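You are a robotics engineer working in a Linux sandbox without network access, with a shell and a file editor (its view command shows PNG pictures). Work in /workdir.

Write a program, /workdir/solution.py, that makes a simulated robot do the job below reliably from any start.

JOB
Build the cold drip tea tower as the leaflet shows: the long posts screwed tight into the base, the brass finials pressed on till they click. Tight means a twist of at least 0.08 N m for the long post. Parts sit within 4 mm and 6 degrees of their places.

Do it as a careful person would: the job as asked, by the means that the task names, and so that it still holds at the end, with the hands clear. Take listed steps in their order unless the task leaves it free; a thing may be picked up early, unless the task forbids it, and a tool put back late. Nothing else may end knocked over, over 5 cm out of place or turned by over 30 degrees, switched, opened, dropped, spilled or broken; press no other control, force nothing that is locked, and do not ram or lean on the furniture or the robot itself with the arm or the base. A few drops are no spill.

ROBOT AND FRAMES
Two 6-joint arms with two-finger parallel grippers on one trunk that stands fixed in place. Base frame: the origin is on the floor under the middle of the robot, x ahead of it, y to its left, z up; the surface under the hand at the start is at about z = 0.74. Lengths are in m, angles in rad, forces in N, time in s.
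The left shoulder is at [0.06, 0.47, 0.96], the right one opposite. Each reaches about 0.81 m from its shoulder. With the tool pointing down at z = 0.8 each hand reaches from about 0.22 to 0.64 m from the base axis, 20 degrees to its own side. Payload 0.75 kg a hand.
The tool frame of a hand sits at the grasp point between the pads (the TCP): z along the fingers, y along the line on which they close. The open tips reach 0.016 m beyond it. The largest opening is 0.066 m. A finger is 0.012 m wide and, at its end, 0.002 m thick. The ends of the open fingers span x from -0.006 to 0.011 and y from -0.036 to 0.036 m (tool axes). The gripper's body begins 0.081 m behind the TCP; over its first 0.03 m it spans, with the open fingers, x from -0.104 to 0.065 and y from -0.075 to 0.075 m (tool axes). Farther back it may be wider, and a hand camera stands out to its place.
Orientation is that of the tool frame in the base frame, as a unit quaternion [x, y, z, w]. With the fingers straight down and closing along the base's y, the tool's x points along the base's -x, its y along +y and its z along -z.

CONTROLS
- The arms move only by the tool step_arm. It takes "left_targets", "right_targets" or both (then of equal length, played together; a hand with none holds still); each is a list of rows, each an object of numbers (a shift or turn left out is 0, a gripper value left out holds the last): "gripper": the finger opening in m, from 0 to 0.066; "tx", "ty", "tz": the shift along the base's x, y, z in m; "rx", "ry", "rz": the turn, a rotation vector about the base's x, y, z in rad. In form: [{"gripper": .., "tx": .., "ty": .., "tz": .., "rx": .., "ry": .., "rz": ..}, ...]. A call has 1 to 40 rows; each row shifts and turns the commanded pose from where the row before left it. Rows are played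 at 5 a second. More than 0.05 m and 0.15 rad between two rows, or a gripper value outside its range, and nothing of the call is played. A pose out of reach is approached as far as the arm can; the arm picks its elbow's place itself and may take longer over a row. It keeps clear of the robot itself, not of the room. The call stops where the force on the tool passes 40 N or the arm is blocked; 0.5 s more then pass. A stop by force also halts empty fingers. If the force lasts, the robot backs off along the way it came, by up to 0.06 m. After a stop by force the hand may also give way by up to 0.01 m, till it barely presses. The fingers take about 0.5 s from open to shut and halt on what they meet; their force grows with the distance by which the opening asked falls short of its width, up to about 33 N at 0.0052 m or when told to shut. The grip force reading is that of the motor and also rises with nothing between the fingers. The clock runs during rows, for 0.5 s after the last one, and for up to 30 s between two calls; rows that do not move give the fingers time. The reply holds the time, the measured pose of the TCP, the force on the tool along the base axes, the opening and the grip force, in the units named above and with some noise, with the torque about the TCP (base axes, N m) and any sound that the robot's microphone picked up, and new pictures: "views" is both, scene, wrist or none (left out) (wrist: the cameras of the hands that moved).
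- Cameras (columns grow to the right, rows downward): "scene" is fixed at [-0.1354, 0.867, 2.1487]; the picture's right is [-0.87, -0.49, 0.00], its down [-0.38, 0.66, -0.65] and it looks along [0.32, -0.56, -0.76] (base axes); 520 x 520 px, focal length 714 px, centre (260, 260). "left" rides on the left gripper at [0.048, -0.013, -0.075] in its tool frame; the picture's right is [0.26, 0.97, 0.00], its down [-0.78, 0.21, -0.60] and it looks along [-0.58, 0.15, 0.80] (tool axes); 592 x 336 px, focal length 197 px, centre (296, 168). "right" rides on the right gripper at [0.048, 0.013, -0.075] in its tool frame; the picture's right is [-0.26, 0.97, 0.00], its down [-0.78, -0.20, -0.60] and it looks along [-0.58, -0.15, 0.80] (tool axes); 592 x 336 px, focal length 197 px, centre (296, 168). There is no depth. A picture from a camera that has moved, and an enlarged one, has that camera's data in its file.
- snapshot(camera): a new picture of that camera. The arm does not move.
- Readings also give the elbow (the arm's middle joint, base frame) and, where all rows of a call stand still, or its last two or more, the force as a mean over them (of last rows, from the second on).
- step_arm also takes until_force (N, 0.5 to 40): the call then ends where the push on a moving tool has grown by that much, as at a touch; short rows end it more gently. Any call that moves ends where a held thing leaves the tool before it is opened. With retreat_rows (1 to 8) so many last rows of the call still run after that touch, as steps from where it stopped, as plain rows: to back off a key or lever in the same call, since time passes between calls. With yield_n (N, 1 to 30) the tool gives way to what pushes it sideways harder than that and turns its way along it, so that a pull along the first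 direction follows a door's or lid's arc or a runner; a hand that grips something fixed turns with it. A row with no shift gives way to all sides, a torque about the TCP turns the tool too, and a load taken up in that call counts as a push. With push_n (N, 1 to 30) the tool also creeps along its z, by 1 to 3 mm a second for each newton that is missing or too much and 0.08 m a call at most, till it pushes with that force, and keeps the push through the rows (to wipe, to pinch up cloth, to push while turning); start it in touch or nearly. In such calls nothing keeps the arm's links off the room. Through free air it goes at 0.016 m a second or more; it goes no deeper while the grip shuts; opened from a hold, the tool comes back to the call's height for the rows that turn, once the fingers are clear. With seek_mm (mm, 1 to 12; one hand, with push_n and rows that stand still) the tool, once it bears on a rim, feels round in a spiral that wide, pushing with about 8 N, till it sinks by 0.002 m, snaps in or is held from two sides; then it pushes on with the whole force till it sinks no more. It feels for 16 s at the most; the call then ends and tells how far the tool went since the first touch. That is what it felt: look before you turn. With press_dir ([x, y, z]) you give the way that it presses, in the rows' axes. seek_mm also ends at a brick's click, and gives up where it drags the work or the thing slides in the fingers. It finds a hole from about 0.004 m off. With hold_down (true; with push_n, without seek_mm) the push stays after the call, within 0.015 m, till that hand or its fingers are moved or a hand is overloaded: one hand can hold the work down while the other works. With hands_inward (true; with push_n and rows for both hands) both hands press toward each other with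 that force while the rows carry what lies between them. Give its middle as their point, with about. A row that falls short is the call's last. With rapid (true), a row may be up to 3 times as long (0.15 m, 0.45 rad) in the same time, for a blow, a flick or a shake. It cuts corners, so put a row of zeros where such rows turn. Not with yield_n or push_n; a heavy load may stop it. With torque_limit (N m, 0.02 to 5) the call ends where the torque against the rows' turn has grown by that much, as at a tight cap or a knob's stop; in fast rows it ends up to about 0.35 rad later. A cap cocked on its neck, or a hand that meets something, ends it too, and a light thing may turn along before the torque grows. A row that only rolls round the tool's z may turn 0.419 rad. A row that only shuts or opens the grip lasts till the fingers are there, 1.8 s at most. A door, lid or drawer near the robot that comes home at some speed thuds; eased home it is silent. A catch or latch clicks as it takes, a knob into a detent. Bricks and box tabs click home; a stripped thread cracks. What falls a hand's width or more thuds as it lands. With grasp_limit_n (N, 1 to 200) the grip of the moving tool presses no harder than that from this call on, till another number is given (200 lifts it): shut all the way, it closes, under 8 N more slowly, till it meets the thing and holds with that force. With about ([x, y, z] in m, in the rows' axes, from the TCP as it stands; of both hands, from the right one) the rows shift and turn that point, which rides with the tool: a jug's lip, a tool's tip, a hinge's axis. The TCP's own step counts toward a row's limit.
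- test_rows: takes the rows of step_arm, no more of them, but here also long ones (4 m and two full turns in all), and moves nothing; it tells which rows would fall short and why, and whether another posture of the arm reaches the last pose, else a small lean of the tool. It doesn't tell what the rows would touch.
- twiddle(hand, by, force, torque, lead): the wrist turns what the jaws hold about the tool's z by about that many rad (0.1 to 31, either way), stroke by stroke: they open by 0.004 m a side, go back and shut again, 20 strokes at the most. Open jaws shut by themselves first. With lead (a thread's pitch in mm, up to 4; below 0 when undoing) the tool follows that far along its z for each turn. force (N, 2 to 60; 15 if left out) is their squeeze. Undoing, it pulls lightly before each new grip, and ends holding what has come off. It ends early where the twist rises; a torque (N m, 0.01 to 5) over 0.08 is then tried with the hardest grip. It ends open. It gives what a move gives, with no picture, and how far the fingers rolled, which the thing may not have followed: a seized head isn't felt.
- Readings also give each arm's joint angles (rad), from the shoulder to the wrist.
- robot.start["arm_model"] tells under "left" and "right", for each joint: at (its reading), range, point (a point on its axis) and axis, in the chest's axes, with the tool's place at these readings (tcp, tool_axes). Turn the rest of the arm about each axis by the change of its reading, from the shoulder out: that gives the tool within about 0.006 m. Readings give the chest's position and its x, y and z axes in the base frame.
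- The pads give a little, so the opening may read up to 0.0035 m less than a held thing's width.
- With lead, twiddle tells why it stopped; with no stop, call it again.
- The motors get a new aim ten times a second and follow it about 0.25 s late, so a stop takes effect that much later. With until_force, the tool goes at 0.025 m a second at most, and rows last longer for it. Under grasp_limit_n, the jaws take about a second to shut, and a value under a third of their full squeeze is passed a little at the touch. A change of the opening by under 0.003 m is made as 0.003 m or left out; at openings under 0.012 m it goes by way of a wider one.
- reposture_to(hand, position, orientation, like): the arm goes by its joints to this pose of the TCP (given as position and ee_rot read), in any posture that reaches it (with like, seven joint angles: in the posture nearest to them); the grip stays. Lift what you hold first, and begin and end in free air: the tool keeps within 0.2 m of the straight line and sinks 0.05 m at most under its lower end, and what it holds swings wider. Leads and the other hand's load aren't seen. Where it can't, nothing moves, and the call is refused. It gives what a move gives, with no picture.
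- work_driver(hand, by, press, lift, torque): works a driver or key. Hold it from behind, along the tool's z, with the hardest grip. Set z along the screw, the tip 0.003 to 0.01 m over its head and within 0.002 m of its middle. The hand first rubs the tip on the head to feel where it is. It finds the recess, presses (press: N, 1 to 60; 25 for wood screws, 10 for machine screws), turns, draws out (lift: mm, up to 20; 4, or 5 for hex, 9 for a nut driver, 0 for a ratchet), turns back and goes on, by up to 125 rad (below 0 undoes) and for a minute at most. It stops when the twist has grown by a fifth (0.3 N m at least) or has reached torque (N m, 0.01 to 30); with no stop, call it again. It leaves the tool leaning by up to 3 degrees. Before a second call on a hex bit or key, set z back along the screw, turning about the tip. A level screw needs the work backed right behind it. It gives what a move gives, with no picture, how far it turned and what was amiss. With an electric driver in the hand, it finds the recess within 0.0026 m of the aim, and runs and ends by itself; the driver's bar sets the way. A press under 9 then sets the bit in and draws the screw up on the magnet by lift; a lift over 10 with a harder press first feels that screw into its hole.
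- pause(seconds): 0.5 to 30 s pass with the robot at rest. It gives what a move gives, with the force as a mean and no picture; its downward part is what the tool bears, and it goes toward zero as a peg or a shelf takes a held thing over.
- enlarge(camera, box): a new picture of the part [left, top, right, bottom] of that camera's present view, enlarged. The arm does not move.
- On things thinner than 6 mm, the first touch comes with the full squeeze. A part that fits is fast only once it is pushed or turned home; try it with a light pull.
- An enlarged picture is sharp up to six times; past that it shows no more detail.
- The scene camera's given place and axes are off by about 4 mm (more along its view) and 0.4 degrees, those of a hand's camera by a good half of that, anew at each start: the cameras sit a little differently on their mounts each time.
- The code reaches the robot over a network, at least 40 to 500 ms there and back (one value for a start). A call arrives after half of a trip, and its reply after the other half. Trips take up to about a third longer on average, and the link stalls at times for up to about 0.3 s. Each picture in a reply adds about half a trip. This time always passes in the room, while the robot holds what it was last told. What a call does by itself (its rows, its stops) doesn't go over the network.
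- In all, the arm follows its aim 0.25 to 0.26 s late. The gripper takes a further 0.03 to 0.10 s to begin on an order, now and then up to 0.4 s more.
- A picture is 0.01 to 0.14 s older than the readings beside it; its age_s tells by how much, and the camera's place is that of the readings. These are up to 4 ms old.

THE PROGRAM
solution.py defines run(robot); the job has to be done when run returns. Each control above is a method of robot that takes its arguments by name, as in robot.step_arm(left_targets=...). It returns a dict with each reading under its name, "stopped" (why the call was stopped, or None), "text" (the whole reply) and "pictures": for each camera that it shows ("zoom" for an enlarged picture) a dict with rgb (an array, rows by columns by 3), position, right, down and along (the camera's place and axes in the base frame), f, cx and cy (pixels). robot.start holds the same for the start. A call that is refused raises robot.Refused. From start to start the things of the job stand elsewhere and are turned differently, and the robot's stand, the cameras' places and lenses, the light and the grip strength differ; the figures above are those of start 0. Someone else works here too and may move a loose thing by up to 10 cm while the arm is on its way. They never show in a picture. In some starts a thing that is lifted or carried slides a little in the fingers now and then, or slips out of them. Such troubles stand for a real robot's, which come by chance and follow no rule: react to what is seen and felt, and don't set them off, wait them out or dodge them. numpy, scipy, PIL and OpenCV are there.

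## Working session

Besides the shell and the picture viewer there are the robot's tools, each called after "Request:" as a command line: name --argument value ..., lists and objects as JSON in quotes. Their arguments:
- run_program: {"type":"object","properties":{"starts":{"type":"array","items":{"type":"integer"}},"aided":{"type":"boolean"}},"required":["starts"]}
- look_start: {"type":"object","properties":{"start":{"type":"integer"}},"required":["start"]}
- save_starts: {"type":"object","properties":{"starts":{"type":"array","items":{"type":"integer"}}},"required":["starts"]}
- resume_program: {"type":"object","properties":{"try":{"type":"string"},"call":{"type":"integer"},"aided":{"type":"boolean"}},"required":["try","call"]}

Start 0 reads:
t: 0.0
left_position: [0.3331, 0.1189, 1.0463]
left_ee_rot: [0.002, 1.0, 0.009, -0.006]
left_contact_force: [0.3, -0.1, -0.1]
left_torque: [-0.02, -0.04, -0.03]
left_width: 0.0659
left_finger_force: 0.0
left_joint angles: [0.909, 0.316, 0.0, 1.19, 0.0, 1.658, 0.904]
left_elbow: [0.1519, 0.352, 1.2269]
right_position: [0.3457, -0.2351, 1.0613]
right_ee_rot: [-0.001, 1.0, -0.006, -0.008]
right_contact_force: [-0.1, -0.2, 0.0]
right_torque: [0.03, 0.0, 0.01]
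right_width: 0.0659
right_finger_force: 0.0
right_joint angles: [0.688, 0.047, 0.0, 1.51, 0.0, 1.606, 0.686]
right_elbow: [0.1169, -0.4231, 1.2569]
chest position: [-0.0001, -0.0, 0.9601]
chest axes: [[1.0, 0.0004, 0.0], [-0.0004, 1.0, 0.0], [0.0, 0.0, 1.0]]
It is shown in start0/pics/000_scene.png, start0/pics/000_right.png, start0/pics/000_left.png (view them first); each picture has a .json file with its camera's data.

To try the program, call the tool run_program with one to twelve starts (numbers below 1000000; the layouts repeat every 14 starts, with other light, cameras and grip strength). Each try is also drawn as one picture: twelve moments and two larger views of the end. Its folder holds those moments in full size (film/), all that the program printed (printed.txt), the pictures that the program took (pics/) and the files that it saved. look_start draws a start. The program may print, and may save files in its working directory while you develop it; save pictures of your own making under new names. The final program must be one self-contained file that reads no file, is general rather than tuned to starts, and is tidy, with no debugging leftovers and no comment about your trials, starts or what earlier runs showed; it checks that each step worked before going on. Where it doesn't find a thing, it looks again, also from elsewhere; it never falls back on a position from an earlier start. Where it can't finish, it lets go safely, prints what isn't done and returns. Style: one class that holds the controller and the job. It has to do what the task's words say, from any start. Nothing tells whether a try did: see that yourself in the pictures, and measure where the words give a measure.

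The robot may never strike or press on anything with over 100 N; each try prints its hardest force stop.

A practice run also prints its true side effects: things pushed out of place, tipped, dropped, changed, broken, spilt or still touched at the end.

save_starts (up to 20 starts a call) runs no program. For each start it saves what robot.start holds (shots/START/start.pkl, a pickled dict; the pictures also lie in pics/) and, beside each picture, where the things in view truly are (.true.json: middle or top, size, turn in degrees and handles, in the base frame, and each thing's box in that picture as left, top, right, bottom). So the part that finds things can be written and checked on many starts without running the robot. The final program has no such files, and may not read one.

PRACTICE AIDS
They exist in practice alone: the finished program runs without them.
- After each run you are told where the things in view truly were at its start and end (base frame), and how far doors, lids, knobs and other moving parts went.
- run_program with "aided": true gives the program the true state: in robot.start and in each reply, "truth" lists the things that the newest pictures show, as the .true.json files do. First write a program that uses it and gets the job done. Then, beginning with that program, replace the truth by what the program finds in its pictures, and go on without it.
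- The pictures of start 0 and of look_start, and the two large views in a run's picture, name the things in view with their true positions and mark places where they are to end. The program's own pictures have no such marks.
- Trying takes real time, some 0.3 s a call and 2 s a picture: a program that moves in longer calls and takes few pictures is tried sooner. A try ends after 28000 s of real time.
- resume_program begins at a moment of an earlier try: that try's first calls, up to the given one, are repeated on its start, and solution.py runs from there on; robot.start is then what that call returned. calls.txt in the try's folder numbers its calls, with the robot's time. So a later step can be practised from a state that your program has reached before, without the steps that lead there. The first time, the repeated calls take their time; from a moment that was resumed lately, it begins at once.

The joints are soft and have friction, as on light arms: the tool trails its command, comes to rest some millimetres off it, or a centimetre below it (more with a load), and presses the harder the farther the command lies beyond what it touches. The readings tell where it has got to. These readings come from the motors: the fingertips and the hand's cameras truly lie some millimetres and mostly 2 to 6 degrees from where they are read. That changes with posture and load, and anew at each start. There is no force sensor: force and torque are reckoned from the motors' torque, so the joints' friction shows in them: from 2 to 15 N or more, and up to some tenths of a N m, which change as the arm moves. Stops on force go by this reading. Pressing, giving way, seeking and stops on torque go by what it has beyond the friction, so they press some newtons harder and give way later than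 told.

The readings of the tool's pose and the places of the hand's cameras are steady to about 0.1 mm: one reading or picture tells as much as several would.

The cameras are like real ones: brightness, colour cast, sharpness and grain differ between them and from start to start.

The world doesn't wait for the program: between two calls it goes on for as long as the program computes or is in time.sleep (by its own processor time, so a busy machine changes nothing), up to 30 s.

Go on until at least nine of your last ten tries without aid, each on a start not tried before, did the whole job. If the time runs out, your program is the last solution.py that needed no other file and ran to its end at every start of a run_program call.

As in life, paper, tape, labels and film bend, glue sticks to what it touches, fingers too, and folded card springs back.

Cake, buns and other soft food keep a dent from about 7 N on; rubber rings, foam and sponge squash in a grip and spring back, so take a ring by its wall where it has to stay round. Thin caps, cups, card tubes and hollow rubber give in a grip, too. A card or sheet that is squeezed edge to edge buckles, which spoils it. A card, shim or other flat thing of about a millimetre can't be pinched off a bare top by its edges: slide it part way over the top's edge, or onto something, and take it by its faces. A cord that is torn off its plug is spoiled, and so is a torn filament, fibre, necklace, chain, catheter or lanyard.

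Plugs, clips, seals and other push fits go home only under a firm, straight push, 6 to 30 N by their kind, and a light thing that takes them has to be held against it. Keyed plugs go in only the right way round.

```bash
cd /workdir; ls -laR . | head -50; cat start0/pics/*.json; nproc; free -g; python3 --version; pip list 2>/dev/null
```

```text
.:
total 16
drwxr-xr-x  4 agent agent 4096 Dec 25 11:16 .
drwxr-xr-x 22 root  root  4096 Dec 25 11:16 ..
drwxr-xr-x  2 agent agent 4096 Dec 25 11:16 pics
drwxr-xr-x  3 agent agent 4096 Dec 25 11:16 start0

./pics:
total 8
drwxr-xr-x 2 agent agent 4096 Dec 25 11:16 .
drwxr-xr-x 4 agent agent 4096 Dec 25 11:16 ..

./start0:
total 12
drwxr-xr-x 3 agent agent 4096 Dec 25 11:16 .
drwxr-xr-x 4 agent agent 4096 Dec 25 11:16 ..
drwxr-xr-x 2 agent agent 4096 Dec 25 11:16 pics

./start0/pics:
total 1144
drwxr-xr-x 2 agent agent   4096 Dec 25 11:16 .
drwxr-xr-x 3 agent agent   4096 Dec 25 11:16 ..
-rw-r--r-- 1 agent agent    196 Jan  1  1970 000_left.json
-rw-r--r-- 1 agent agent 327477 Jan  1  1970 000_left.png
-rw-r--r-- 1 agent agent    201 Jan  1  1970 000_right.json
-rw-r--r-- 1 agent agent 324825 Jan  1  1970 000_right.png
-rw-r--r-- 1 agent agent    198 Jan  1  1970 000_scene.json
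-rw-r--r-- 1 agent agent 492016 Jan  1  1970 000_scene.png
{"position": [0.287, 0.1049, 1.1221], "right": [-0.2526, 0.9674, 0.0211], "down": [0.784, 0.1918, 0.5905], "along": [0.5671, 0.1657, -0.8068], "f": 196.7, "cx": 296.0, "cy": 168.0, "age_s": 0.045}{"position": [0.2998, -0.2219, 1.1361], "right": [0.2531, 0.9673, -0.0152], "down": [0.7853, -0.1962, 0.5873], "along": [0.5651, -0.1606, -0.8092], "f": 196.7, "cx": 296.0, "cy": 168.0, "age_s": 0.021}{"position": [-0.1354, 0.867, 2.1487], "right": [-0.8693, -0.4943, 0.0], "down": [-0.376, 0.6612, -0.6492], "along": [0.3209, -0.5643, -0.7607], "f": 714.3, "cx": 260.0, "cy": 260.0, "age_s": 0.084}2
               total        used        free      shared  buff/cache   available
Mem:               3           0           3           0           0           3
Swap:              0           0           0
Python 3.13.15
```

View /workdir/start0/pics/000_scene.png

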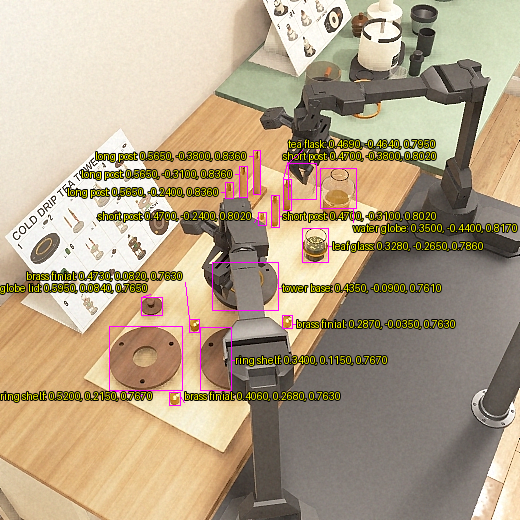

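View /workdir/start0/pics/000_right.png

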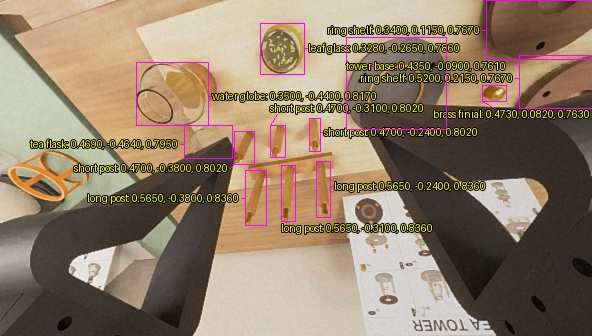

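View /workdir/start0/pics/000_left.png

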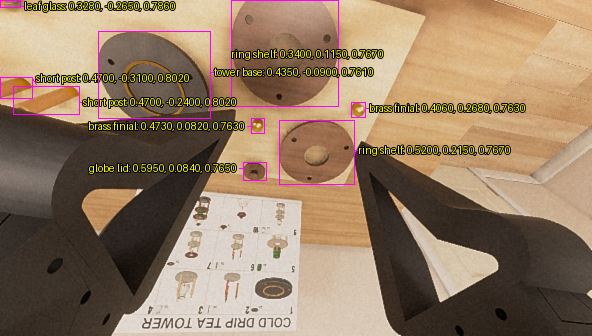

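Request:
save_starts --starts '[0,1,2,3,4,5,6,7,8,9,10,11,12,13]'

```text
shots/0: start.pkl, pics/000_scene.true.json, pics/000_right.true.json, pics/000_left.true.json
shots/1: start.pkl, pics/000_scene.true.json, pics/000_right.true.json, pics/000_left.true.json
shots/2: start.pkl, pics/000_scene.true.json, pics/000_right.true.json, pics/000_left.true.json
shots/3: start.pkl, pics/000_scene.true.json, pics/000_right.true.json, pics/000_left.true.json
shots/4: start.pkl, pics/000_scene.true.json, pics/000_right.true.json, pics/000_left.true.json
shots/5: start.pkl, pics/000_scene.true.json, pics/000_right.true.json, pics/000_left.true.json
shots/6: start.pkl, pics/000_scene.true.json, pics/000_right.true.json, pics/000_left.true.json
shots/7: start.pkl, pics/000_scene.true.json, pics/000_right.true.json, pics/000_left.true.json
shots/8: start.pkl, pics/000_scene.true.json, pics/000_right.true.json, pics/000_left.true.json
shots/9: start.pkl, pics/000_scene.true.json, pics/000_right.true.json, pics/000_left.true.json
shots/10: start.pkl, pics/000_scene.true.json, pics/000_right.true.json, pics/000_left.true.json
shots/11: start.pkl, pics/000_scene.true.json, pics/000_right.true.json, pics/000_left.true.json
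shots/12: start.pkl, pics/000_scene.true.json, pics/000_right.true.json, pics/000_left.true.json
shots/13: start.pkl, pics/000_scene.true.json, pics/000_right.true.json, pics/000_left.true.json
```

Request:
look_start --start 1

```text
t: 0.0
left_position: [0.3861, 0.1567, 0.9642]
left_ee_rot: [0.002, 1.0, 0.008, -0.007]
left_contact_force: [-0.9, 0.4, -0.8]
left_torque: [0.03, 0.04, 0.0]
left_width: 0.0659
left_finger_force: 0.0
left_joint angles: [0.766, 0.361, 0.0, 1.396, -0.002, 1.407, 0.761]
left_elbow: [0.1771, 0.3579, 1.2199]
right_position: [0.3214, -0.7223, 1.0613]
right_ee_rot: [0.001, 1.0, 0.01, -0.011]
right_contact_force: [-0.3, -0.9, -1.0]
right_torque: [-0.02, -0.01, 0.02]
right_width: 0.0659
right_finger_force: 0.1
right_joint angles: [-0.766, 0.031, 0.0, 1.529, 0.0, 1.609, -0.764]
right_elbow: [0.11, -0.5181, 1.2578]
chest position: [0.0001, -0.0001, 0.9599]
chest axes: [[1.0, 0.0, 0.0], [0.0, 1.0, 0.0], [0.0, 0.0, 1.0]]
pictures: runs/002_start1/pics/000_scene.png, runs/002_start1/pics/000_right.png, runs/002_start1/pics/000_left.png
```

```bash
cd /workdir; ls -R shots/0; cat shots/0/pics/000_scene.true.json; echo; python3 -c "
import pickle
d=pickle.load(open('shots/0/start.pkl','rb'))
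for k,v in d.items():
    if k=='pictures':
        for c,p in v.items(): print(c,{a:(b if a!='rgb' else b.shape) for a,b in p.items()})
    else: print(k,v)
"; python3 -c "
import numpy,scipy,cv2,PIL;print(numpy.__version__,scipy.__version__,cv2.__version__,PIL.__version__)"; python3 -c "import matplotlib"; which gcc g++ cc
```

```text
shots/0:
pics
start.pkl

shots/0/pics:
000_left.json
000_left.png
000_left.true.json
000_right.json
000_right.png
000_right.true.json
000_scene.json
000_scene.png
000_scene.true.json
{"time_s": 0.0, "things": [{"name": "ring shelf", "centre": [0.52, 0.215, 0.767], "size": [0.163, 0.164, 0.01], "yaw": -90.0, "tilt": 0, "foot_top_z": [0.762, 0.772], "box": [109, 326, 182, 390]}, {"name": "ring shelf", "centre": [0.34, 0.115, 0.767], "size": [0.163, 0.164, 0.01], "yaw": -90.0, "tilt": 0, "foot_top_z": [0.762, 0.772], "box": [200, 327, 231, 390]}, {"name": "short post", "centre": [0.47, -0.24, 0.802], "size": [0.019, 0.019, 0.105], "yaw": -90.0, "tilt": 0, "foot_top_z": [0.75, 0.855], "box": [258, 212, 266, 225]}, {"name": "short post", "centre": [0.47, -0.31, 0.802], "size": [0.019, 0.019, 0.105], "yaw": -90.0, "tilt": 0, "foot_top_z": [0.75, 0.855], "box": [271, 195, 279, 227]}, {"name": "short post", "centre": [0.47, -0.38, 0.802], "size": [0.019, 0.019, 0.105], "yaw": -90.0, "tilt": 0, "foot_top_z": [0.75, 0.855], "box": [283, 179, 291, 210]}, {"name": "tea flask", "centre": [0.469, -0.464, 0.795], "size": [0.08, 0.08, 0.09], "yaw": -35.0, "tilt": 0, "foot_top_z": [0.75, 0.84], "box": [288, 163, 316, 199]}, {"name": "leaf glass", "centre": [0.328, -0.265, 0.786], "size": [0.065, 0.063, 0.072], "yaw": -173.0, "tilt": 0, "foot_top_z": [0.75, 0.822], "box": [302, 228, 328, 262]}, {"name": "water globe", "centre": [0.35, -0.44, 0.817], "size":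 [0.092, 0.09, 0.126], "yaw": -90.0, "tilt": 0, "foot_top_z": [0.754, 0.88], "box": [320, 168, 356, 208]}, {"name": "globe lid", "centre": [0.595, 0.084, 0.765], "size": [0.052, 0.052, 0.031], "yaw": 177.0, "tilt": 0, "foot_top_z": [0.75, 0.781], "box": [141, 297, 162, 315]}, {"name": "long post", "centre": [0.565, -0.24, 0.836], "size": [0.019, 0.019, 0.158], "yaw": 90.0, "tilt": 0, "foot_top_z": [0.757, 0.915], "box": [225, 182, 233, 198]}, {"name": "brass finial", "centre": [0.473, 0.082, 0.763], "size": [0.024, 0.024, 0.026], "yaw": -36.0, "tilt": 0, "foot_top_z": [0.75, 0.776], "box": [189, 319, 199, 332]}, {"name": "long post", "centre": [0.565, -0.31, 0.836], "size": [0.019, 0.019, 0.158], "yaw": 90.0, "tilt": 0, "foot_top_z": [0.757, 0.915], "box": [239, 166, 247, 197]}, {"name": "brass finial", "centre": [0.406, 0.268, 0.763], "size": [0.024, 0.024, 0.026], "yaw": -88.0, "tilt": 0, "foot_top_z": [0.75, 0.776], "box": [169, 392, 180, 405]}, {"name": "long post", "centre": [0.565, -0.38, 0.836], "size": [0.019, 0.019, 0.158], "yaw": 90.0, "tilt": 0, "foot_top_z": [0.757, 0.915], "box": [253, 150, 260, 194]}, {"name": "brass finial", "centre": [0.287, -0.035, 0.763], "size": [0.024, 0.024, 0.026], "yaw": 145.0, "tilt": 0, "foot_top_z": [0.75, 0.776], "box": [282, 315, 292, 328]}, {"name": "tower base", "centre": [0.435, -0.09, 0.761], "size": [0.163, 0.164, 0.022], "yaw": -90.0, "tilt": 0, "foot_top_z": [0.75, 0.772], "box": [212, 262, 278, 310]}]}
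stopped None
text t: 0.0
left_position: [0.3331, 0.1189, 1.0463]
left_ee_rot: [0.002, 1.0, 0.009, -0.006]
left_contact_force: [0.3, -0.1, -0.1]
left_torque: [-0.02, -0.04, -0.03]
left_width: 0.0659
left_finger_force: 0.0
left_joint angles: [0.909, 0.316, 0.0, 1.19, 0.0, 1.658, 0.904]
left_elbow: [0.1519, 0.352, 1.2269]
right_position: [0.3457, -0.2351, 1.0613]
right_ee_rot: [-0.001, 1.0, -0.006, -0.008]
right_contact_force: [-0.1, -0.2, 0.0]
right_torque: [0.03, 0.0, 0.01]
right_width: 0.0659
right_finger_force: 0.0
right_joint angles: [0.688, 0.047, 0.0, 1.51, 0.0, 1.606, 0.686]
right_elbow: [0.1169, -0.4231, 1.2569]
chest position: [-0.0001, -0.0, 0.9601]
chest axes: [[1.0, 0.0004, 0.0], [-0.0004, 1.0, 0.0], [0.0, 0.0, 1.0]]
t 0.0
left_position [0.3331, 0.1189, 1.0463]
left_ee_rot [0.002, 1.0, 0.009, -0.006]
left_contact_force [0.3, -0.1, -0.1]
left_torque [-0.02, -0.04, -0.03]
left_width 0.0659
left_finger_force 0.0
left_joint angles [0.909, 0.316, 0.0, 1.19, 0.0, 1.658, 0.904]
left_elbow [0.1519, 0.352, 1.2269]
right_position [0.3457, -0.2351, 1.0613]
right_ee_rot [-0.001, 1.0, -0.006, -0.008]
right_contact_force [-0.1, -0.2, 0.0]
right_torque [0.03, 0.0, 0.01]
right_width 0.0659
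right_finger_force 0.0
right_joint angles [0.688, 0.047, 0.0, 1.51, 0.0, 1.606, 0.686]
right_elbow [0.1169, -0.4231, 1.2569]
chest position [-0.0001, -0.0, 0.9601]
chest axes [[1.0, 0.0004, 0.0], [-0.0004, 1.0, 0.0], [0.0, 0.0, 1.0]]
scene {'position': array([-0.1354,  0.867 ,  2.1487]), 'right': array([-0.8693, -0.4943,  0.    ]), 'down': array([-0.376 ,  0.6612, -0.6492]), 'along': array([ 0.3209, -0.5643, -0.7607]), 'f': 714.3, 'cx': 260.0, 'cy': 260.0, 'age_s': 0.084, 'rgb': (520, 520, 3)}
right {'position': array([ 0.2998, -0.2219,  1.1361]), 'right': array([ 0.2531,  0.9673, -0.0152]), 'down': array([ 0.7853, -0.1962,  0.5873]), 'along': array([ 0.5651, -0.1606, -0.8092]), 'f': 196.7, 'cx': 296.0, 'cy': 168.0, 'age_s': 0.021, 'rgb': (336, 592, 3)}
left {'position': array([0.287 , 0.1049, 1.1221]), 'right': array([-0.2526,  0.9674,  0.0211]), 'down': array([0.784 , 0.1918, 0.5905]), 'along': array([ 0.5671,  0.1657, -0.8068]), 'f': 196.7, 'cx': 296.0, 'cy': 168.0, 'age_s': 0.045, 'rgb': (336, 592, 3)}
arm_model {'left': {'at': [0.90984, 0.31643, 0.0, 1.18979, 0.0, 1.65789, 0.90478], 'range': [[-3.05433, 3.05433], [-1.81514, 1.22173], [0.0, 0.0], [0.03491, 3.10669], [-3.05433, 3.05433], [-1.8326, 2.19911], [-3.05433, 3.05433]], 'point': [[0.06, 0.47, -0.0481], [0.06, 0.47, 0.0], [0.06, 0.47, 0.0], [0.152, 0.3517, 0.2666], [0.2746, 0.1941, 0.2795], [0.3358, 0.1153, 0.286], [0.3344, 0.1172, 0.1813]], 'axis': [[0.0, 0.0, -1.0], [0.7894, 0.6139, 0.0], [0.0, 0.0, 0.0], [0.7894, 0.6139, 0.0], [-0.6126, 0.7877, -0.0647], [0.7894, 0.6139, 0.0], [0.0137, -0.0176, 0.9998]], 'slides': [False, False, False, False, False, False, False], 'tcp': [0.3332, 0.1188, 0.0863], 'tool_axes': [[-0.9999, 0.0041, 0.013], [0.0044, 0.9998, 0.0176], [-0.0129, 0.0176, -0.9998]]}, 'right': {'at':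 [0.68801, 0.04782, 0.0, 1.50919, 0.0007, 1.60483, 0.68522], 'range': [[-3.05433, 3.05433], [-1.81514, 1.22173], [0.0, 0.0], [0.03491, 3.10669], [-3.05433, 3.05433], [-1.8326, 2.19911], [-3.05433, 3.05433]], 'point': [[0.06, -0.47, -0.048], [0.06, -0.47, 0.0], [0.06, -0.47, 0.0], [0.117, -0.4231, 0.2968], [0.2715, -0.2961, 0.2995], [0.3488, -0.2326, 0.3009], [0.3471, -0.2339, 0.1962]], 'axis': [[0.0, 0.0, 1.0], [-0.635, 0.7725, 0.0], [0.0, 0.0, 0.0], [-0.635, 0.7725, 0.0], [0.7725, 0.6349, 0.0137], [-0.635, 0.7725, 0.0007], [-0.0162, -0.0124, -0.9998]], 'slides': [False, False, False, False, False, False, False], 'tcp': [0.3456, -0.2351, 0.1012], 'tool_axes': [[-0.9999, -0.0019, 0.0155], [-0.0021, 0.9999, -0.0124], [-0.0155, -0.0124, -0.9998]]}}
2.3.5 1.16.1 4.12.0 12.3.0Traceback (most recent call last):
  File "<string>", line 1, in <module>
    import matplotlib
ModuleNotFoundError: No module named 'matplotlib'
which: no gcc in (/usr/local/sbin:/usr/local/bin:/usr/sbin:/usr/bin:/sbin:/bin)
which: no g++ in (/usr/local/sbin:/usr/local/bin:/usr/sbin:/usr/bin:/sbin:/bin)
which: no cc in (/usr/local/sbin:/usr/local/bin:/usr/sbin:/usr/bin:/sbin:/bin)
```

View /workdir/runs/002_start1/pics/000_scene.png

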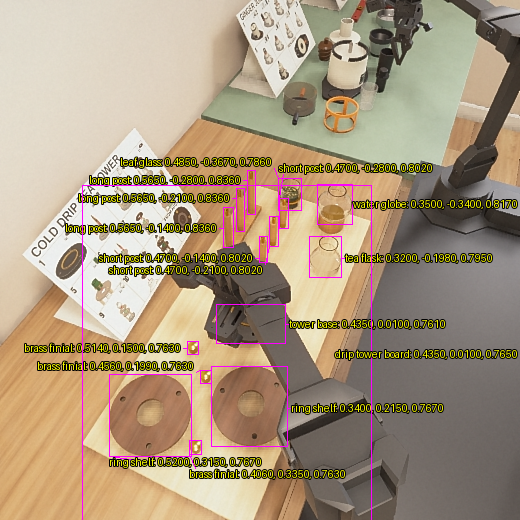

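```bash
cd /workdir; cat > tab.py <<'E'
import json,pickle,glob,numpy as np
from PIL import Image
ims=[]
for s in range(14):
    th={}
    for c in ['scene','left','right']:
        for t in json.load(open(f'shots/{s}/pics/000_{c}.true.json'))['things']:
            th[(t['name'],tuple(t.get('centre',t.get('top',[]))))]=t
    d=pickle.load(open(f'shots/{s}/start.pkl','rb'))
    print('==',s,'L',d['left_position'],'R',d['right_position'],'scene',d['pictures']['scene']['position'],d['pictures']['scene']['f'],d['pictures']['left']['f'],d['pictures']['right']['f'], d['chest position'])
    for k in sorted(th):
        t=th[k]; print('   ',t['name'],k[1],t['size'],t['yaw'],{a:b for a,b in t.items() if a not in('name','centre','size','yaw','box','tilt','foot_top_z')})
    ims.append(d['pictures']['scene']['rgb'])
for j in range(2):
    a=ims[j*8:j*8+8]
    while len(a)<8:a.append(np.zeros_like(a[0]))
    Image.fromarray(np.vstack([np.hstack(a[:4]),np.hstack(a[4:])])).save(f'/tmp/all{j}.png')
E
python3 tab.py
```

```text
== 0 L [0.3331, 0.1189, 1.0463] R [0.3457, -0.2351, 1.0613] scene [-0.1354  0.867   2.1487] 714.3 196.7 196.7 [-0.0001, -0.0, 0.9601]
    brass finial (0.287, -0.035, 0.763) [0.024, 0.024, 0.026] 145.0 {}
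    brass finial (0.406, 0.268, 0.763) [0.024, 0.024, 0.026] -88.0 {}
    brass finial (0.473, 0.082, 0.763) [0.024, 0.024, 0.026] -36.0 {}
    globe lid (0.595, 0.084, 0.765) [0.052, 0.052, 0.031] 177.0 {}
    leaf glass (0.328, -0.265, 0.786) [0.065, 0.063, 0.072] -173.0 {}
    long post (0.565, -0.38, 0.836) [0.019, 0.019, 0.158] 90.0 {}
    long post (0.565, -0.31, 0.836) [0.019, 0.019, 0.158] 90.0 {}
    long post (0.565, -0.24, 0.836) [0.019, 0.019, 0.158] 90.0 {}
    ring shelf (0.34, 0.115, 0.767) [0.163, 0.164, 0.01] -90.0 {}
    ring shelf (0.52, 0.215, 0.767) [0.163, 0.164, 0.01] -90.0 {}
    short post (0.47, -0.38, 0.802) [0.019, 0.019, 0.105] -90.0 {}
    short post (0.47, -0.31, 0.802) [0.019, 0.019, 0.105] -90.0 {}
    short post (0.47, -0.24, 0.802) [0.019, 0.019, 0.105] -90.0 {}
    tea flask (0.469, -0.464, 0.795) [0.08, 0.08, 0.09] -35.0 {}
    tower base (0.435, -0.09, 0.761) [0.163, 0.164, 0.022] -90.0 {}
    water globe (0.35, -0.44, 0.817) [0.092, 0.09, 0.126] -90.0 {}
== 1 L [0.3861, 0.1567, 0.9642] R [0.3214, -0.7223, 1.0613] scene [0.1988 0.5084 1.6864] 447.9 196.7 196.7 [0.0001, -0.0001, 0.9599]
    brass finial (0.406, 0.335, 0.763) [0.024, 0.024, 0.026] 83.0 {}
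    brass finial (0.456, 0.199, 0.763) [0.024, 0.024, 0.026] 82.0 {}
    brass finial (0.514, 0.15, 0.763) [0.024, 0.024, 0.026] -148.0 {}
    drip tower board (0.435, 0.01, 0.765) [0.82, 0.37, 0.05] -90.0 {}
    leaf glass (0.485, -0.367, 0.786) [0.065, 0.063, 0.072] -18.0 {}
    long post (0.565, -0.28, 0.836) [0.019, 0.019, 0.158] 90.0 {}
    long post (0.565, -0.21, 0.836) [0.019, 0.019, 0.158] 90.0 {}
    long post (0.565, -0.14, 0.836) [0.019, 0.019, 0.158] 90.0 {}
    ring shelf (0.34, 0.215, 0.767) [0.163, 0.164, 0.01] -90.0 {}
    ring shelf (0.52, 0.315, 0.767) [0.163, 0.164, 0.01] -90.0 {}
    short post (0.47, -0.28, 0.802) [0.019, 0.019, 0.105] -90.0 {}
    short post (0.47, -0.21, 0.802) [0.019, 0.019, 0.105] -90.0 {}
    short post (0.47, -0.14, 0.802) [0.019, 0.019, 0.105] -90.0 {}
    tea flask (0.32, -0.198, 0.795) [0.08, 0.08, 0.09] 7.0 {}
    tower base (0.435, 0.01, 0.761) [0.163, 0.164, 0.022] -90.0 {}
    water globe (0.35, -0.34, 0.817) [0.092, 0.09, 0.126] -90.0 {}
== 2 L [0.3414, 0.0929, 1.011] R [0.3168, -0.1563, 1.0649] scene [ 0.107  -0.8697  1.8114] 699.8 196.7 196.7 [-0.0001, -0.0, 0.9599]
    brass finial (0.35, 0.053, 0.763) [0.024, 0.024, 0.026] 49.0 {}
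    brass finial (0.51, 0.148, 0.763) [0.024, 0.024, 0.026] -174.0 {}
    brass finial (0.666, 0.165, 0.763) [0.024, 0.024, 0.026] 161.0 {}
    globe lid (0.625, -0.03, 0.765) [0.052, 0.052, 0.031] -90.0 {}
    leaf glass (0.517, -0.36, 0.786) [0.065, 0.063, 0.072] 86.0 {}
    long post (0.615, -0.28, 0.836) [0.019, 0.019, 0.158] 90.0 {}
    long post (0.615, -0.21, 0.836) [0.019, 0.019, 0.158] 90.0 {}
    long post (0.615, -0.14, 0.836) [0.019, 0.019, 0.158] 90.0 {}
    ring shelf (0.39, 0.215, 0.767) [0.163, 0.164, 0.01] -90.0 {}
    ring shelf (0.57, 0.315, 0.767) [0.163, 0.164, 0.01] -90.0 {}
    short post (0.52, -0.28, 0.802) [0.019, 0.019, 0.105] -90.0 {}
    short post (0.52, -0.21, 0.802) [0.019, 0.019, 0.105] -90.0 {}
    short post (0.52, -0.14, 0.802) [0.019, 0.019, 0.105] -90.0 {}
    tea flask (0.358, -0.16, 0.795) [0.08, 0.08, 0.09] -166.0 {}
    tower base (0.485, 0.01, 0.761) [0.163, 0.164, 0.022] -90.0 {}
    water globe (0.344, -0.413, 0.803) [0.092, 0.09, 0.126] -109.0 {}
== 3 L [0.3396, 0.0959, 0.984] R [0.3619, -0.209, 1.0519] scene [-0.0485  0.8243  2.2611] 714.3 196.7 196.7 [0.0001, -0.0001, 0.96]
    brass finial (0.369, 0.089, 0.763) [0.024, 0.024, 0.026] -168.0 {}
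    brass finial (0.443, 0.329, 0.763) [0.024, 0.024, 0.026] 5.0 {}
    brass finial (0.549, 0.145, 0.763) [0.024, 0.024, 0.026] 26.0 {}
    globe lid (0.625, -0.03, 0.765) [0.052, 0.052, 0.031] -90.0 {}
    leaf glass (0.583, -0.387, 0.786) [0.065, 0.063, 0.072] 34.0 {}
    long post (0.615, -0.28, 0.836) [0.019, 0.019, 0.158] 90.0 {}
    long post (0.615, -0.21, 0.836) [0.019, 0.019, 0.158] 90.0 {}
    long post (0.615, -0.14, 0.836) [0.019, 0.019, 0.158] 90.0 {}
    ring shelf (0.39, 0.215, 0.767) [0.163, 0.164, 0.01] -90.0 {}
    ring shelf (0.57, 0.315, 0.767) [0.163, 0.164, 0.01] -90.0 {}
    short post (0.52, -0.28, 0.802) [0.019, 0.019, 0.105] -90.0 {}
    short post (0.52, -0.21, 0.802) [0.019, 0.019, 0.105] -90.0 {}
    short post (0.52, -0.14, 0.802) [0.019, 0.019, 0.105] -90.0 {}
    tea flask (0.335, -0.013, 0.795) [0.08, 0.08, 0.09] -65.0 {}
    tower base (0.485, 0.01, 0.761) [0.163, 0.164, 0.022] -90.0 {}
    water globe (0.423, -0.21, 0.813) [0.092, 0.09, 0.126] -170.0 {}
== 4 L [0.3505, 0.0407, 0.9944] R [0.387, -0.3037, 0.9991] scene [0.2836 0.5169 1.5384] 509.8 196.7 196.7 [-0.0001, 0.0, 0.96]
    brass finial (0.359, -0.019, 0.763) [0.024, 0.024, 0.026] 45.0 {}
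    brass finial (0.656, -0.34, 0.763) [0.024, 0.024, 0.026] 95.0 {}
    brass finial (0.656, 0.104, 0.763) [0.024, 0.024, 0.026] -57.0 {}
    globe lid (0.538, 0.078, 0.765) [0.052, 0.052, 0.031] -56.0 {}
    leaf glass (0.44, -0.354, 0.786) [0.065, 0.063, 0.072] 24.0 {}
    long post (0.615, -0.38, 0.836) [0.019, 0.019, 0.158] 90.0 {}
    long post (0.615, -0.31, 0.836) [0.019, 0.019, 0.158] 90.0 {}
    long post (0.615, -0.24, 0.836) [0.019, 0.019, 0.158] 90.0 {}
    ring shelf (0.39, 0.115, 0.767) [0.163, 0.164, 0.01] -90.0 {}
    ring shelf (0.57, 0.215, 0.767) [0.163, 0.164, 0.01] -90.0 {}
    short post (0.52, -0.38, 0.802) [0.019, 0.019, 0.105] -90.0 {}
    short post (0.52, -0.31, 0.802) [0.019, 0.019, 0.105] -90.0 {}
    short post (0.52, -0.24, 0.802) [0.019, 0.019, 0.105] -90.0 {}
    tea flask (0.335, -0.141, 0.795) [0.08, 0.08, 0.09] 163.0 {}
    tower base (0.485, -0.09, 0.761) [0.163, 0.164, 0.022] -90.0 {}
    water globe (0.328, -0.466, 0.813) [0.092, 0.09, 0.126] 81.0 {}
== 5 L [0.2677, 0.112, 1.0662] R [0.3261, -0.1362, 1.0488] scene [0.3165 0.6579 1.5494] 497.6 196.7 196.7 [-0.0, -0.0, 0.9599]
    brass finial (0.502, 0.23, 0.763) [0.024, 0.024, 0.026] 72.0 {}
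    brass finial (0.574, 0.247, 0.763) [0.024, 0.024, 0.026] -56.0 {}
    brass finial (0.664, 0.212, 0.763) [0.024, 0.024, 0.026] 111.0 {}
    globe lid (0.35, -0.067, 0.765) [0.052, 0.052, 0.031] -142.0 {}
    leaf glass (0.514, -0.321, 0.786) [0.065, 0.063, 0.072] -82.0 {}
    long post (0.615, -0.23, 0.836) [0.019, 0.019, 0.158] 90.0 {}
    long post (0.615, -0.16, 0.836) [0.019, 0.019, 0.158] 90.0 {}
    long post (0.615, -0.09, 0.836) [0.019, 0.019, 0.158] 90.0 {}
    ring shelf (0.39, 0.265, 0.767) [0.163, 0.164, 0.01] -90.0 {}
    ring shelf (0.57, 0.365, 0.767) [0.163, 0.164, 0.01] -90.0 {}
    short post (0.52, -0.23, 0.802) [0.019, 0.019, 0.105] -90.0 {}
    short post (0.52, -0.16, 0.802) [0.019, 0.019, 0.105] -90.0 {}
    short post (0.52, -0.09, 0.802) [0.019, 0.019, 0.105] -90.0 {}
    tea flask (0.33, 0.047, 0.795) [0.08, 0.08, 0.09] -110.0 {}
    tower base (0.485, 0.06, 0.761) [0.163, 0.164, 0.022] -90.0 {}
    water globe (0.379, -0.169, 0.813) [0.092, 0.09, 0.126] -97.0 {}
== 6 L [0.3358, 0.111, 1.0326] R [0.3025, -0.7384, 0.9944] scene [ 0.0458 -0.6378  1.7819] 612.0 196.7 196.7 [-0.0, 0.0001, 0.9598]
    brass finial (0.58, 0.055, 0.763) [0.024, 0.024, 0.026] 90.0 {}
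    brass finial (0.58, 0.115, 0.763) [0.024, 0.024, 0.026] 90.0 {}
    brass finial (0.585, 0.163, 0.763) [0.024, 0.024, 0.026] 53.0 {}
    globe lid (0.513, 0.175, 0.765) [0.052, 0.052, 0.031] 132.0 {}
    leaf glass (0.479, -0.359, 0.786) [0.065, 0.063, 0.072] 92.0 {}
    long post (0.565, -0.28, 0.836) [0.019, 0.019, 0.158] 90.0 {}
    long post (0.565, -0.21, 0.836) [0.019, 0.019, 0.158] 90.0 {}
    long post (0.565, -0.14, 0.836) [0.019, 0.019, 0.158] 90.0 {}
    ring shelf (0.34, 0.215, 0.767) [0.163, 0.164, 0.01] -90.0 {}
    ring shelf (0.52, 0.315, 0.767) [0.163, 0.164, 0.01] -90.0 {}
    short post (0.47, -0.28, 0.802) [0.019, 0.019, 0.105] -90.0 {}
    short post (0.47, -0.21, 0.802) [0.019, 0.019, 0.105] -90.0 {}
    short post (0.47, -0.14, 0.802) [0.019, 0.019, 0.105] -90.0 {}
    tea flask (0.298, -0.155, 0.795) [0.08, 0.08, 0.09] -57.0 {}
    water globe (0.285, -0.414, 0.803) [0.092, 0.09, 0.126] 63.0 {}
    wiper cage (0.47, -0.8, 0.775) [0.108, 0.108, 0.07] -90.0 {}
== 7 L [0.3414, 0.2418, 1.0288] R [0.3546, -0.678, 0.9539] scene [ 0.1984 -0.8339  1.6695] 672.9 196.7 196.7 [-0.0001, 0.0001, 0.96]
    brass finial (0.554, 0.22, 0.763) [0.024, 0.024, 0.026] -157.0 {}
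    brass finial (0.606, 0.253, 0.763) [0.024, 0.024, 0.026] -97.0 {}
    brass finial (0.63, 0.165, 0.763) [0.024, 0.024, 0.026] 90.0 {}
    globe lid (0.625, 0.02, 0.765) [0.052, 0.052, 0.031] -90.0 {}
    leaf glass (0.311, 0.079, 0.786) [0.065, 0.063, 0.072] 178.0 {}
    long post (0.615, -0.23, 0.836) [0.019, 0.019, 0.158] 90.0 {}
    long post (0.615, -0.16, 0.836) [0.019, 0.019, 0.158] 90.0 {}
    long post (0.615, -0.09, 0.836) [0.019, 0.019, 0.158] 90.0 {}
    ring shelf (0.39, 0.265, 0.767) [0.163, 0.164, 0.01] -90.0 {}
    ring shelf (0.57, 0.365, 0.767) [0.163, 0.164, 0.01] -90.0 {}
    short post (0.52, -0.23, 0.802) [0.019, 0.019, 0.105] -90.0 {}
    short post (0.52, -0.16, 0.802) [0.019, 0.019, 0.105] -90.0 {}
    short post (0.52, -0.09, 0.802) [0.019, 0.019, 0.105] -90.0 {}
    tea flask (0.38, -0.09, 0.795) [0.08, 0.08, 0.09] -90.0 {}
    water globe (0.452, -0.357, 0.803) [0.092, 0.09, 0.126] -178.0 {}
    wiper cage (0.52, -0.75, 0.775) [0.108, 0.108, 0.07] -90.0 {}
== 8 L [0.3094, 0.1722, 1.0834] R [0.3242, -0.1408, 1.0522] scene [0.3608 0.6815 1.5375] 489.6 196.7 196.7 [-0.0001, -0.0001, 0.9602]
    brass finial (0.511, 0.219, 0.763) [0.024, 0.024, 0.026] -163.0 {}
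    brass finial (0.569, 0.256, 0.763) [0.024, 0.024, 0.026] 7.0 {}
    brass finial (0.601, 0.203, 0.763) [0.024, 0.024, 0.026] -120.0 {}
    globe lid (0.625, 0.02, 0.765) [0.052, 0.052, 0.031] -90.0 {}
    leaf glass (0.529, -0.316, 0.786) [0.065, 0.063, 0.072] -101.0 {}
    long post (0.615, -0.23, 0.836) [0.019, 0.019, 0.158] 90.0 {}
    long post (0.615, -0.16, 0.836) [0.019, 0.019, 0.158] 90.0 {}
    long post (0.615, -0.09, 0.836) [0.019, 0.019, 0.158] 90.0 {}
    ring shelf (0.39, 0.265, 0.767) [0.163, 0.164, 0.01] -90.0 {}
    ring shelf (0.57, 0.365, 0.767) [0.163, 0.164, 0.01] -90.0 {}
    short post (0.52, -0.23, 0.802) [0.019, 0.019, 0.105] -90.0 {}
    short post (0.52, -0.16, 0.802) [0.019, 0.019, 0.105] -90.0 {}
    short post (0.52, -0.09, 0.802) [0.019, 0.019, 0.105] -90.0 {}
    tea flask (0.336, 0.004, 0.795) [0.08, 0.08, 0.09] -177.0 {}
    tower base (0.485, 0.06, 0.761) [0.163, 0.164, 0.022] -90.0 {}
    water globe (0.432, -0.198, 0.813) [0.092, 0.09, 0.126] -91.0 {}
== 9 L [0.3177, 0.1556, 1.0515] R [0.4245, -0.7562, 1.008] scene [ 0.0337 -0.7624  1.683 ] 714.3 196.7 196.7 [-0.0, 0.0001, 0.9603]
    brass finial (0.454, 0.423, 0.763) [0.024, 0.024, 0.026] 55.0 {}
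    brass finial (0.63, 0.105, 0.763) [0.024, 0.024, 0.026] 90.0 {}
    brass finial (0.701, 0.207, 0.751) [0.024, 0.024, 0.026] -125.0 {}
    globe lid (0.321, 0.043, 0.765) [0.052, 0.052, 0.031] -4.0 {}
    leaf glass (0.595, -0.328, 0.786) [0.065, 0.063, 0.072] -42.0 {}
    long post (0.615, -0.23, 0.836) [0.019, 0.019, 0.158] 90.0 {}
    long post (0.615, -0.16, 0.836) [0.019, 0.019, 0.158] 90.0 {}
    long post (0.615, -0.09, 0.836) [0.019, 0.019, 0.158] 90.0 {}
    ring shelf (0.39, 0.265, 0.767) [0.163, 0.164, 0.01] -90.0 {}
    ring shelf (0.57, 0.365, 0.767) [0.163, 0.164, 0.01] -90.0 {}
    short post (0.52, -0.23, 0.802) [0.019, 0.019, 0.105] -90.0 {}
    short post (0.52, -0.16, 0.802) [0.019, 0.019, 0.105] -90.0 {}
    short post (0.52, -0.09, 0.802) [0.019, 0.019, 0.105] -90.0 {}
    tea flask (0.32, -0.16, 0.795) [0.08, 0.08, 0.09] 176.0 {}
    water globe (0.45, -0.341, 0.813) [0.092, 0.09, 0.126] -163.0 {}
    wiper cage (0.52, -0.75, 0.775) [0.108, 0.108, 0.07] -90.0 {}
== 10 L [0.2882, 0.0154, 1.0521] R [0.4043, -0.3432, 1.0074] scene [0.1874 0.5814 1.4417] 536.6 196.7 196.7 [0.0001, -0.0001, 0.9598]
    brass finial (0.384, 0.264, 0.763) [0.024, 0.024, 0.026] 22.0 {}
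    brass finial (0.463, 0.086, 0.763) [0.024, 0.024, 0.026] -17.0 {}
    brass finial (0.505, 0.089, 0.763) [0.024, 0.024, 0.026] 6.0 {}
    globe lid (0.277, -0.158, 0.765) [0.052, 0.052, 0.031] -95.0 {}
    leaf glass (0.534, -0.491, 0.786) [0.065, 0.063, 0.072] 83.0 {}
    long post (0.565, -0.38, 0.836) [0.019, 0.019, 0.158] 90.0 {}
    long post (0.565, -0.31, 0.836) [0.019, 0.019, 0.158] 90.0 {}
    long post (0.565, -0.24, 0.836) [0.019, 0.019, 0.158] 90.0 {}
    ring shelf (0.34, 0.115, 0.767) [0.163, 0.164, 0.01] -90.0 {}
    ring shelf (0.52, 0.215, 0.767) [0.163, 0.164, 0.01] -90.0 {}
    short post (0.47, -0.38, 0.802) [0.019, 0.019, 0.105] -90.0 {}
    short post (0.47, -0.31, 0.802) [0.019, 0.019, 0.105] -90.0 {}
    short post (0.47, -0.24, 0.802) [0.019, 0.019, 0.105] -90.0 {}
    tea flask (0.33, -0.24, 0.795) [0.08, 0.08, 0.09] -90.0 {}
    tower base (0.435, -0.09, 0.761) [0.163, 0.164, 0.022] -90.0 {}
    water globe (0.347, -0.352, 0.813) [0.092, 0.09, 0.126] 107.0 {}
== 11 L [0.3269, 0.1358, 1.044] R [0.3227, -0.1454, 1.0586] scene [ 0.0165 -0.9799  1.6851] 714.3 196.7 196.7 [0.0, 0.0001, 0.9598]
    brass finial (0.493, 0.153, 0.763) [0.024, 0.024, 0.026] -19.0 {}
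    brass finial (0.58, 0.055, 0.763) [0.024, 0.024, 0.026] 90.0 {}
    brass finial (0.671, 0.176, 0.753) [0.024, 0.024, 0.026] -21.0 {}
    globe lid (0.575, -0.03, 0.765) [0.052, 0.052, 0.031] -90.0 {}
    leaf glass (0.27, 0.006, 0.786) [0.065, 0.063, 0.072] -51.0 {}
    long post (0.565, -0.28, 0.836) [0.019, 0.019, 0.158] 90.0 {}
    long post (0.565, -0.21, 0.836) [0.019, 0.019, 0.158] 90.0 {}
    long post (0.565, -0.14, 0.836) [0.019, 0.019, 0.158] 90.0 {}
    ring shelf (0.34, 0.215, 0.767) [0.163, 0.164, 0.01] -90.0 {}
    ring shelf (0.52, 0.315, 0.767) [0.163, 0.164, 0.01] -90.0 {}
    short post (0.47, -0.28, 0.802) [0.019, 0.019, 0.105] -90.0 {}
    short post (0.47, -0.21, 0.802) [0.019, 0.019, 0.105] -90.0 {}
    short post (0.47, -0.14, 0.802) [0.019, 0.019, 0.105] -90.0 {}
    tea flask (0.282, -0.123, 0.795) [0.08, 0.08, 0.09] 114.0 {}
    tower base (0.435, 0.01, 0.761) [0.163, 0.164, 0.022] -90.0 {}
    water globe (0.295, -0.384, 0.813) [0.092, 0.09, 0.126] -46.0 {}
== 12 L [0.3024, 0.1846, 1.0723] R [0.3358, -0.7034, 0.9854] scene [0.0678 0.3951 1.764 ] 509.7 196.7 196.7 [-0.0, -0.0001, 0.9601]
    brass finial (0.504, 0.248, 0.763) [0.024, 0.024, 0.026] -64.0 {}
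    brass finial (0.566, 0.19, 0.763) [0.024, 0.024, 0.026] 99.0 {}
    brass finial (0.665, 0.208, 0.763) [0.024, 0.024, 0.026] 23.0 {}
    globe lid (0.309, 0.021, 0.765) [0.052, 0.052, 0.031] 110.0 {}
    leaf glass (0.395, -0.222, 0.786) [0.065, 0.063, 0.072] 52.0 {}
    long post (0.615, -0.23, 0.836) [0.019, 0.019, 0.158] 90.0 {}
    long post (0.615, -0.16, 0.836) [0.019, 0.019, 0.158] 90.0 {}
    long post (0.615, -0.09, 0.836) [0.019, 0.019, 0.158] 90.0 {}
    ring shelf (0.39, 0.265, 0.767) [0.163, 0.164, 0.01] -90.0 {}
    ring shelf (0.57, 0.365, 0.767) [0.163, 0.164, 0.01] -90.0 {}
    short post (0.52, -0.23, 0.802) [0.019, 0.019, 0.105] -90.0 {}
    short post (0.52, -0.16, 0.802) [0.019, 0.019, 0.105] -90.0 {}
    short post (0.52, -0.09, 0.802) [0.019, 0.019, 0.105] -90.0 {}
    tea flask (0.48, -0.365, 0.793) [0.08, 0.08, 0.09] -138.0 {}
    water globe (0.605, -0.317, 0.813) [0.092, 0.09, 0.126] -85.0 {}
    wiper cage (0.52, -0.75, 0.775) [0.108, 0.108, 0.07] -90.0 {}
== 13 L [0.2707, 0.1036, 1.0789] R [0.4624, -0.2952, 0.9923] scene [0.1211 0.6858 1.9228] 681.5 196.7 196.7 [-0.0002, -0.0, 0.96]
    brass finial (0.324, -0.023, 0.763) [0.024, 0.024, 0.026] -136.0 {}
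    brass finial (0.58, 0.115, 0.763) [0.024, 0.024, 0.026] 90.0 {}
    brass finial (0.618, 0.183, 0.763) [0.024, 0.024, 0.026] -7.0 {}
    globe lid (0.497, 0.181, 0.765) [0.052, 0.052, 0.031] -90.0 {}
    leaf glass (0.641, -0.351, 0.781) [0.065, 0.063, 0.072] -121.0 {}
    long post (0.565, -0.28, 0.836) [0.019, 0.019, 0.158] 90.0 {}
    long post (0.565, -0.21, 0.836) [0.019, 0.019, 0.158] 90.0 {}
    long post (0.565, -0.14, 0.836) [0.019, 0.019, 0.158] 90.0 {}
    ring shelf (0.34, 0.215, 0.767) [0.163, 0.164, 0.01] -90.0 {}
    ring shelf (0.52, 0.315, 0.767) [0.163, 0.164, 0.01] -90.0 {}
    short post (0.47, -0.28, 0.802) [0.019, 0.019, 0.105] -90.0 {}
    short post (0.47, -0.21, 0.802) [0.019, 0.019, 0.105] -90.0 {}
    short post (0.47, -0.14, 0.802) [0.019, 0.019, 0.105] -90.0 {}
    tea flask (0.29, -0.184, 0.795) [0.08, 0.08, 0.09] 18.0 {}
    tower base (0.435, 0.01, 0.761) [0.163, 0.164, 0.022] -90.0 {}
    water globe (0.448, -0.391, 0.813) [0.092, 0.09, 0.126] -139.0 {}
```

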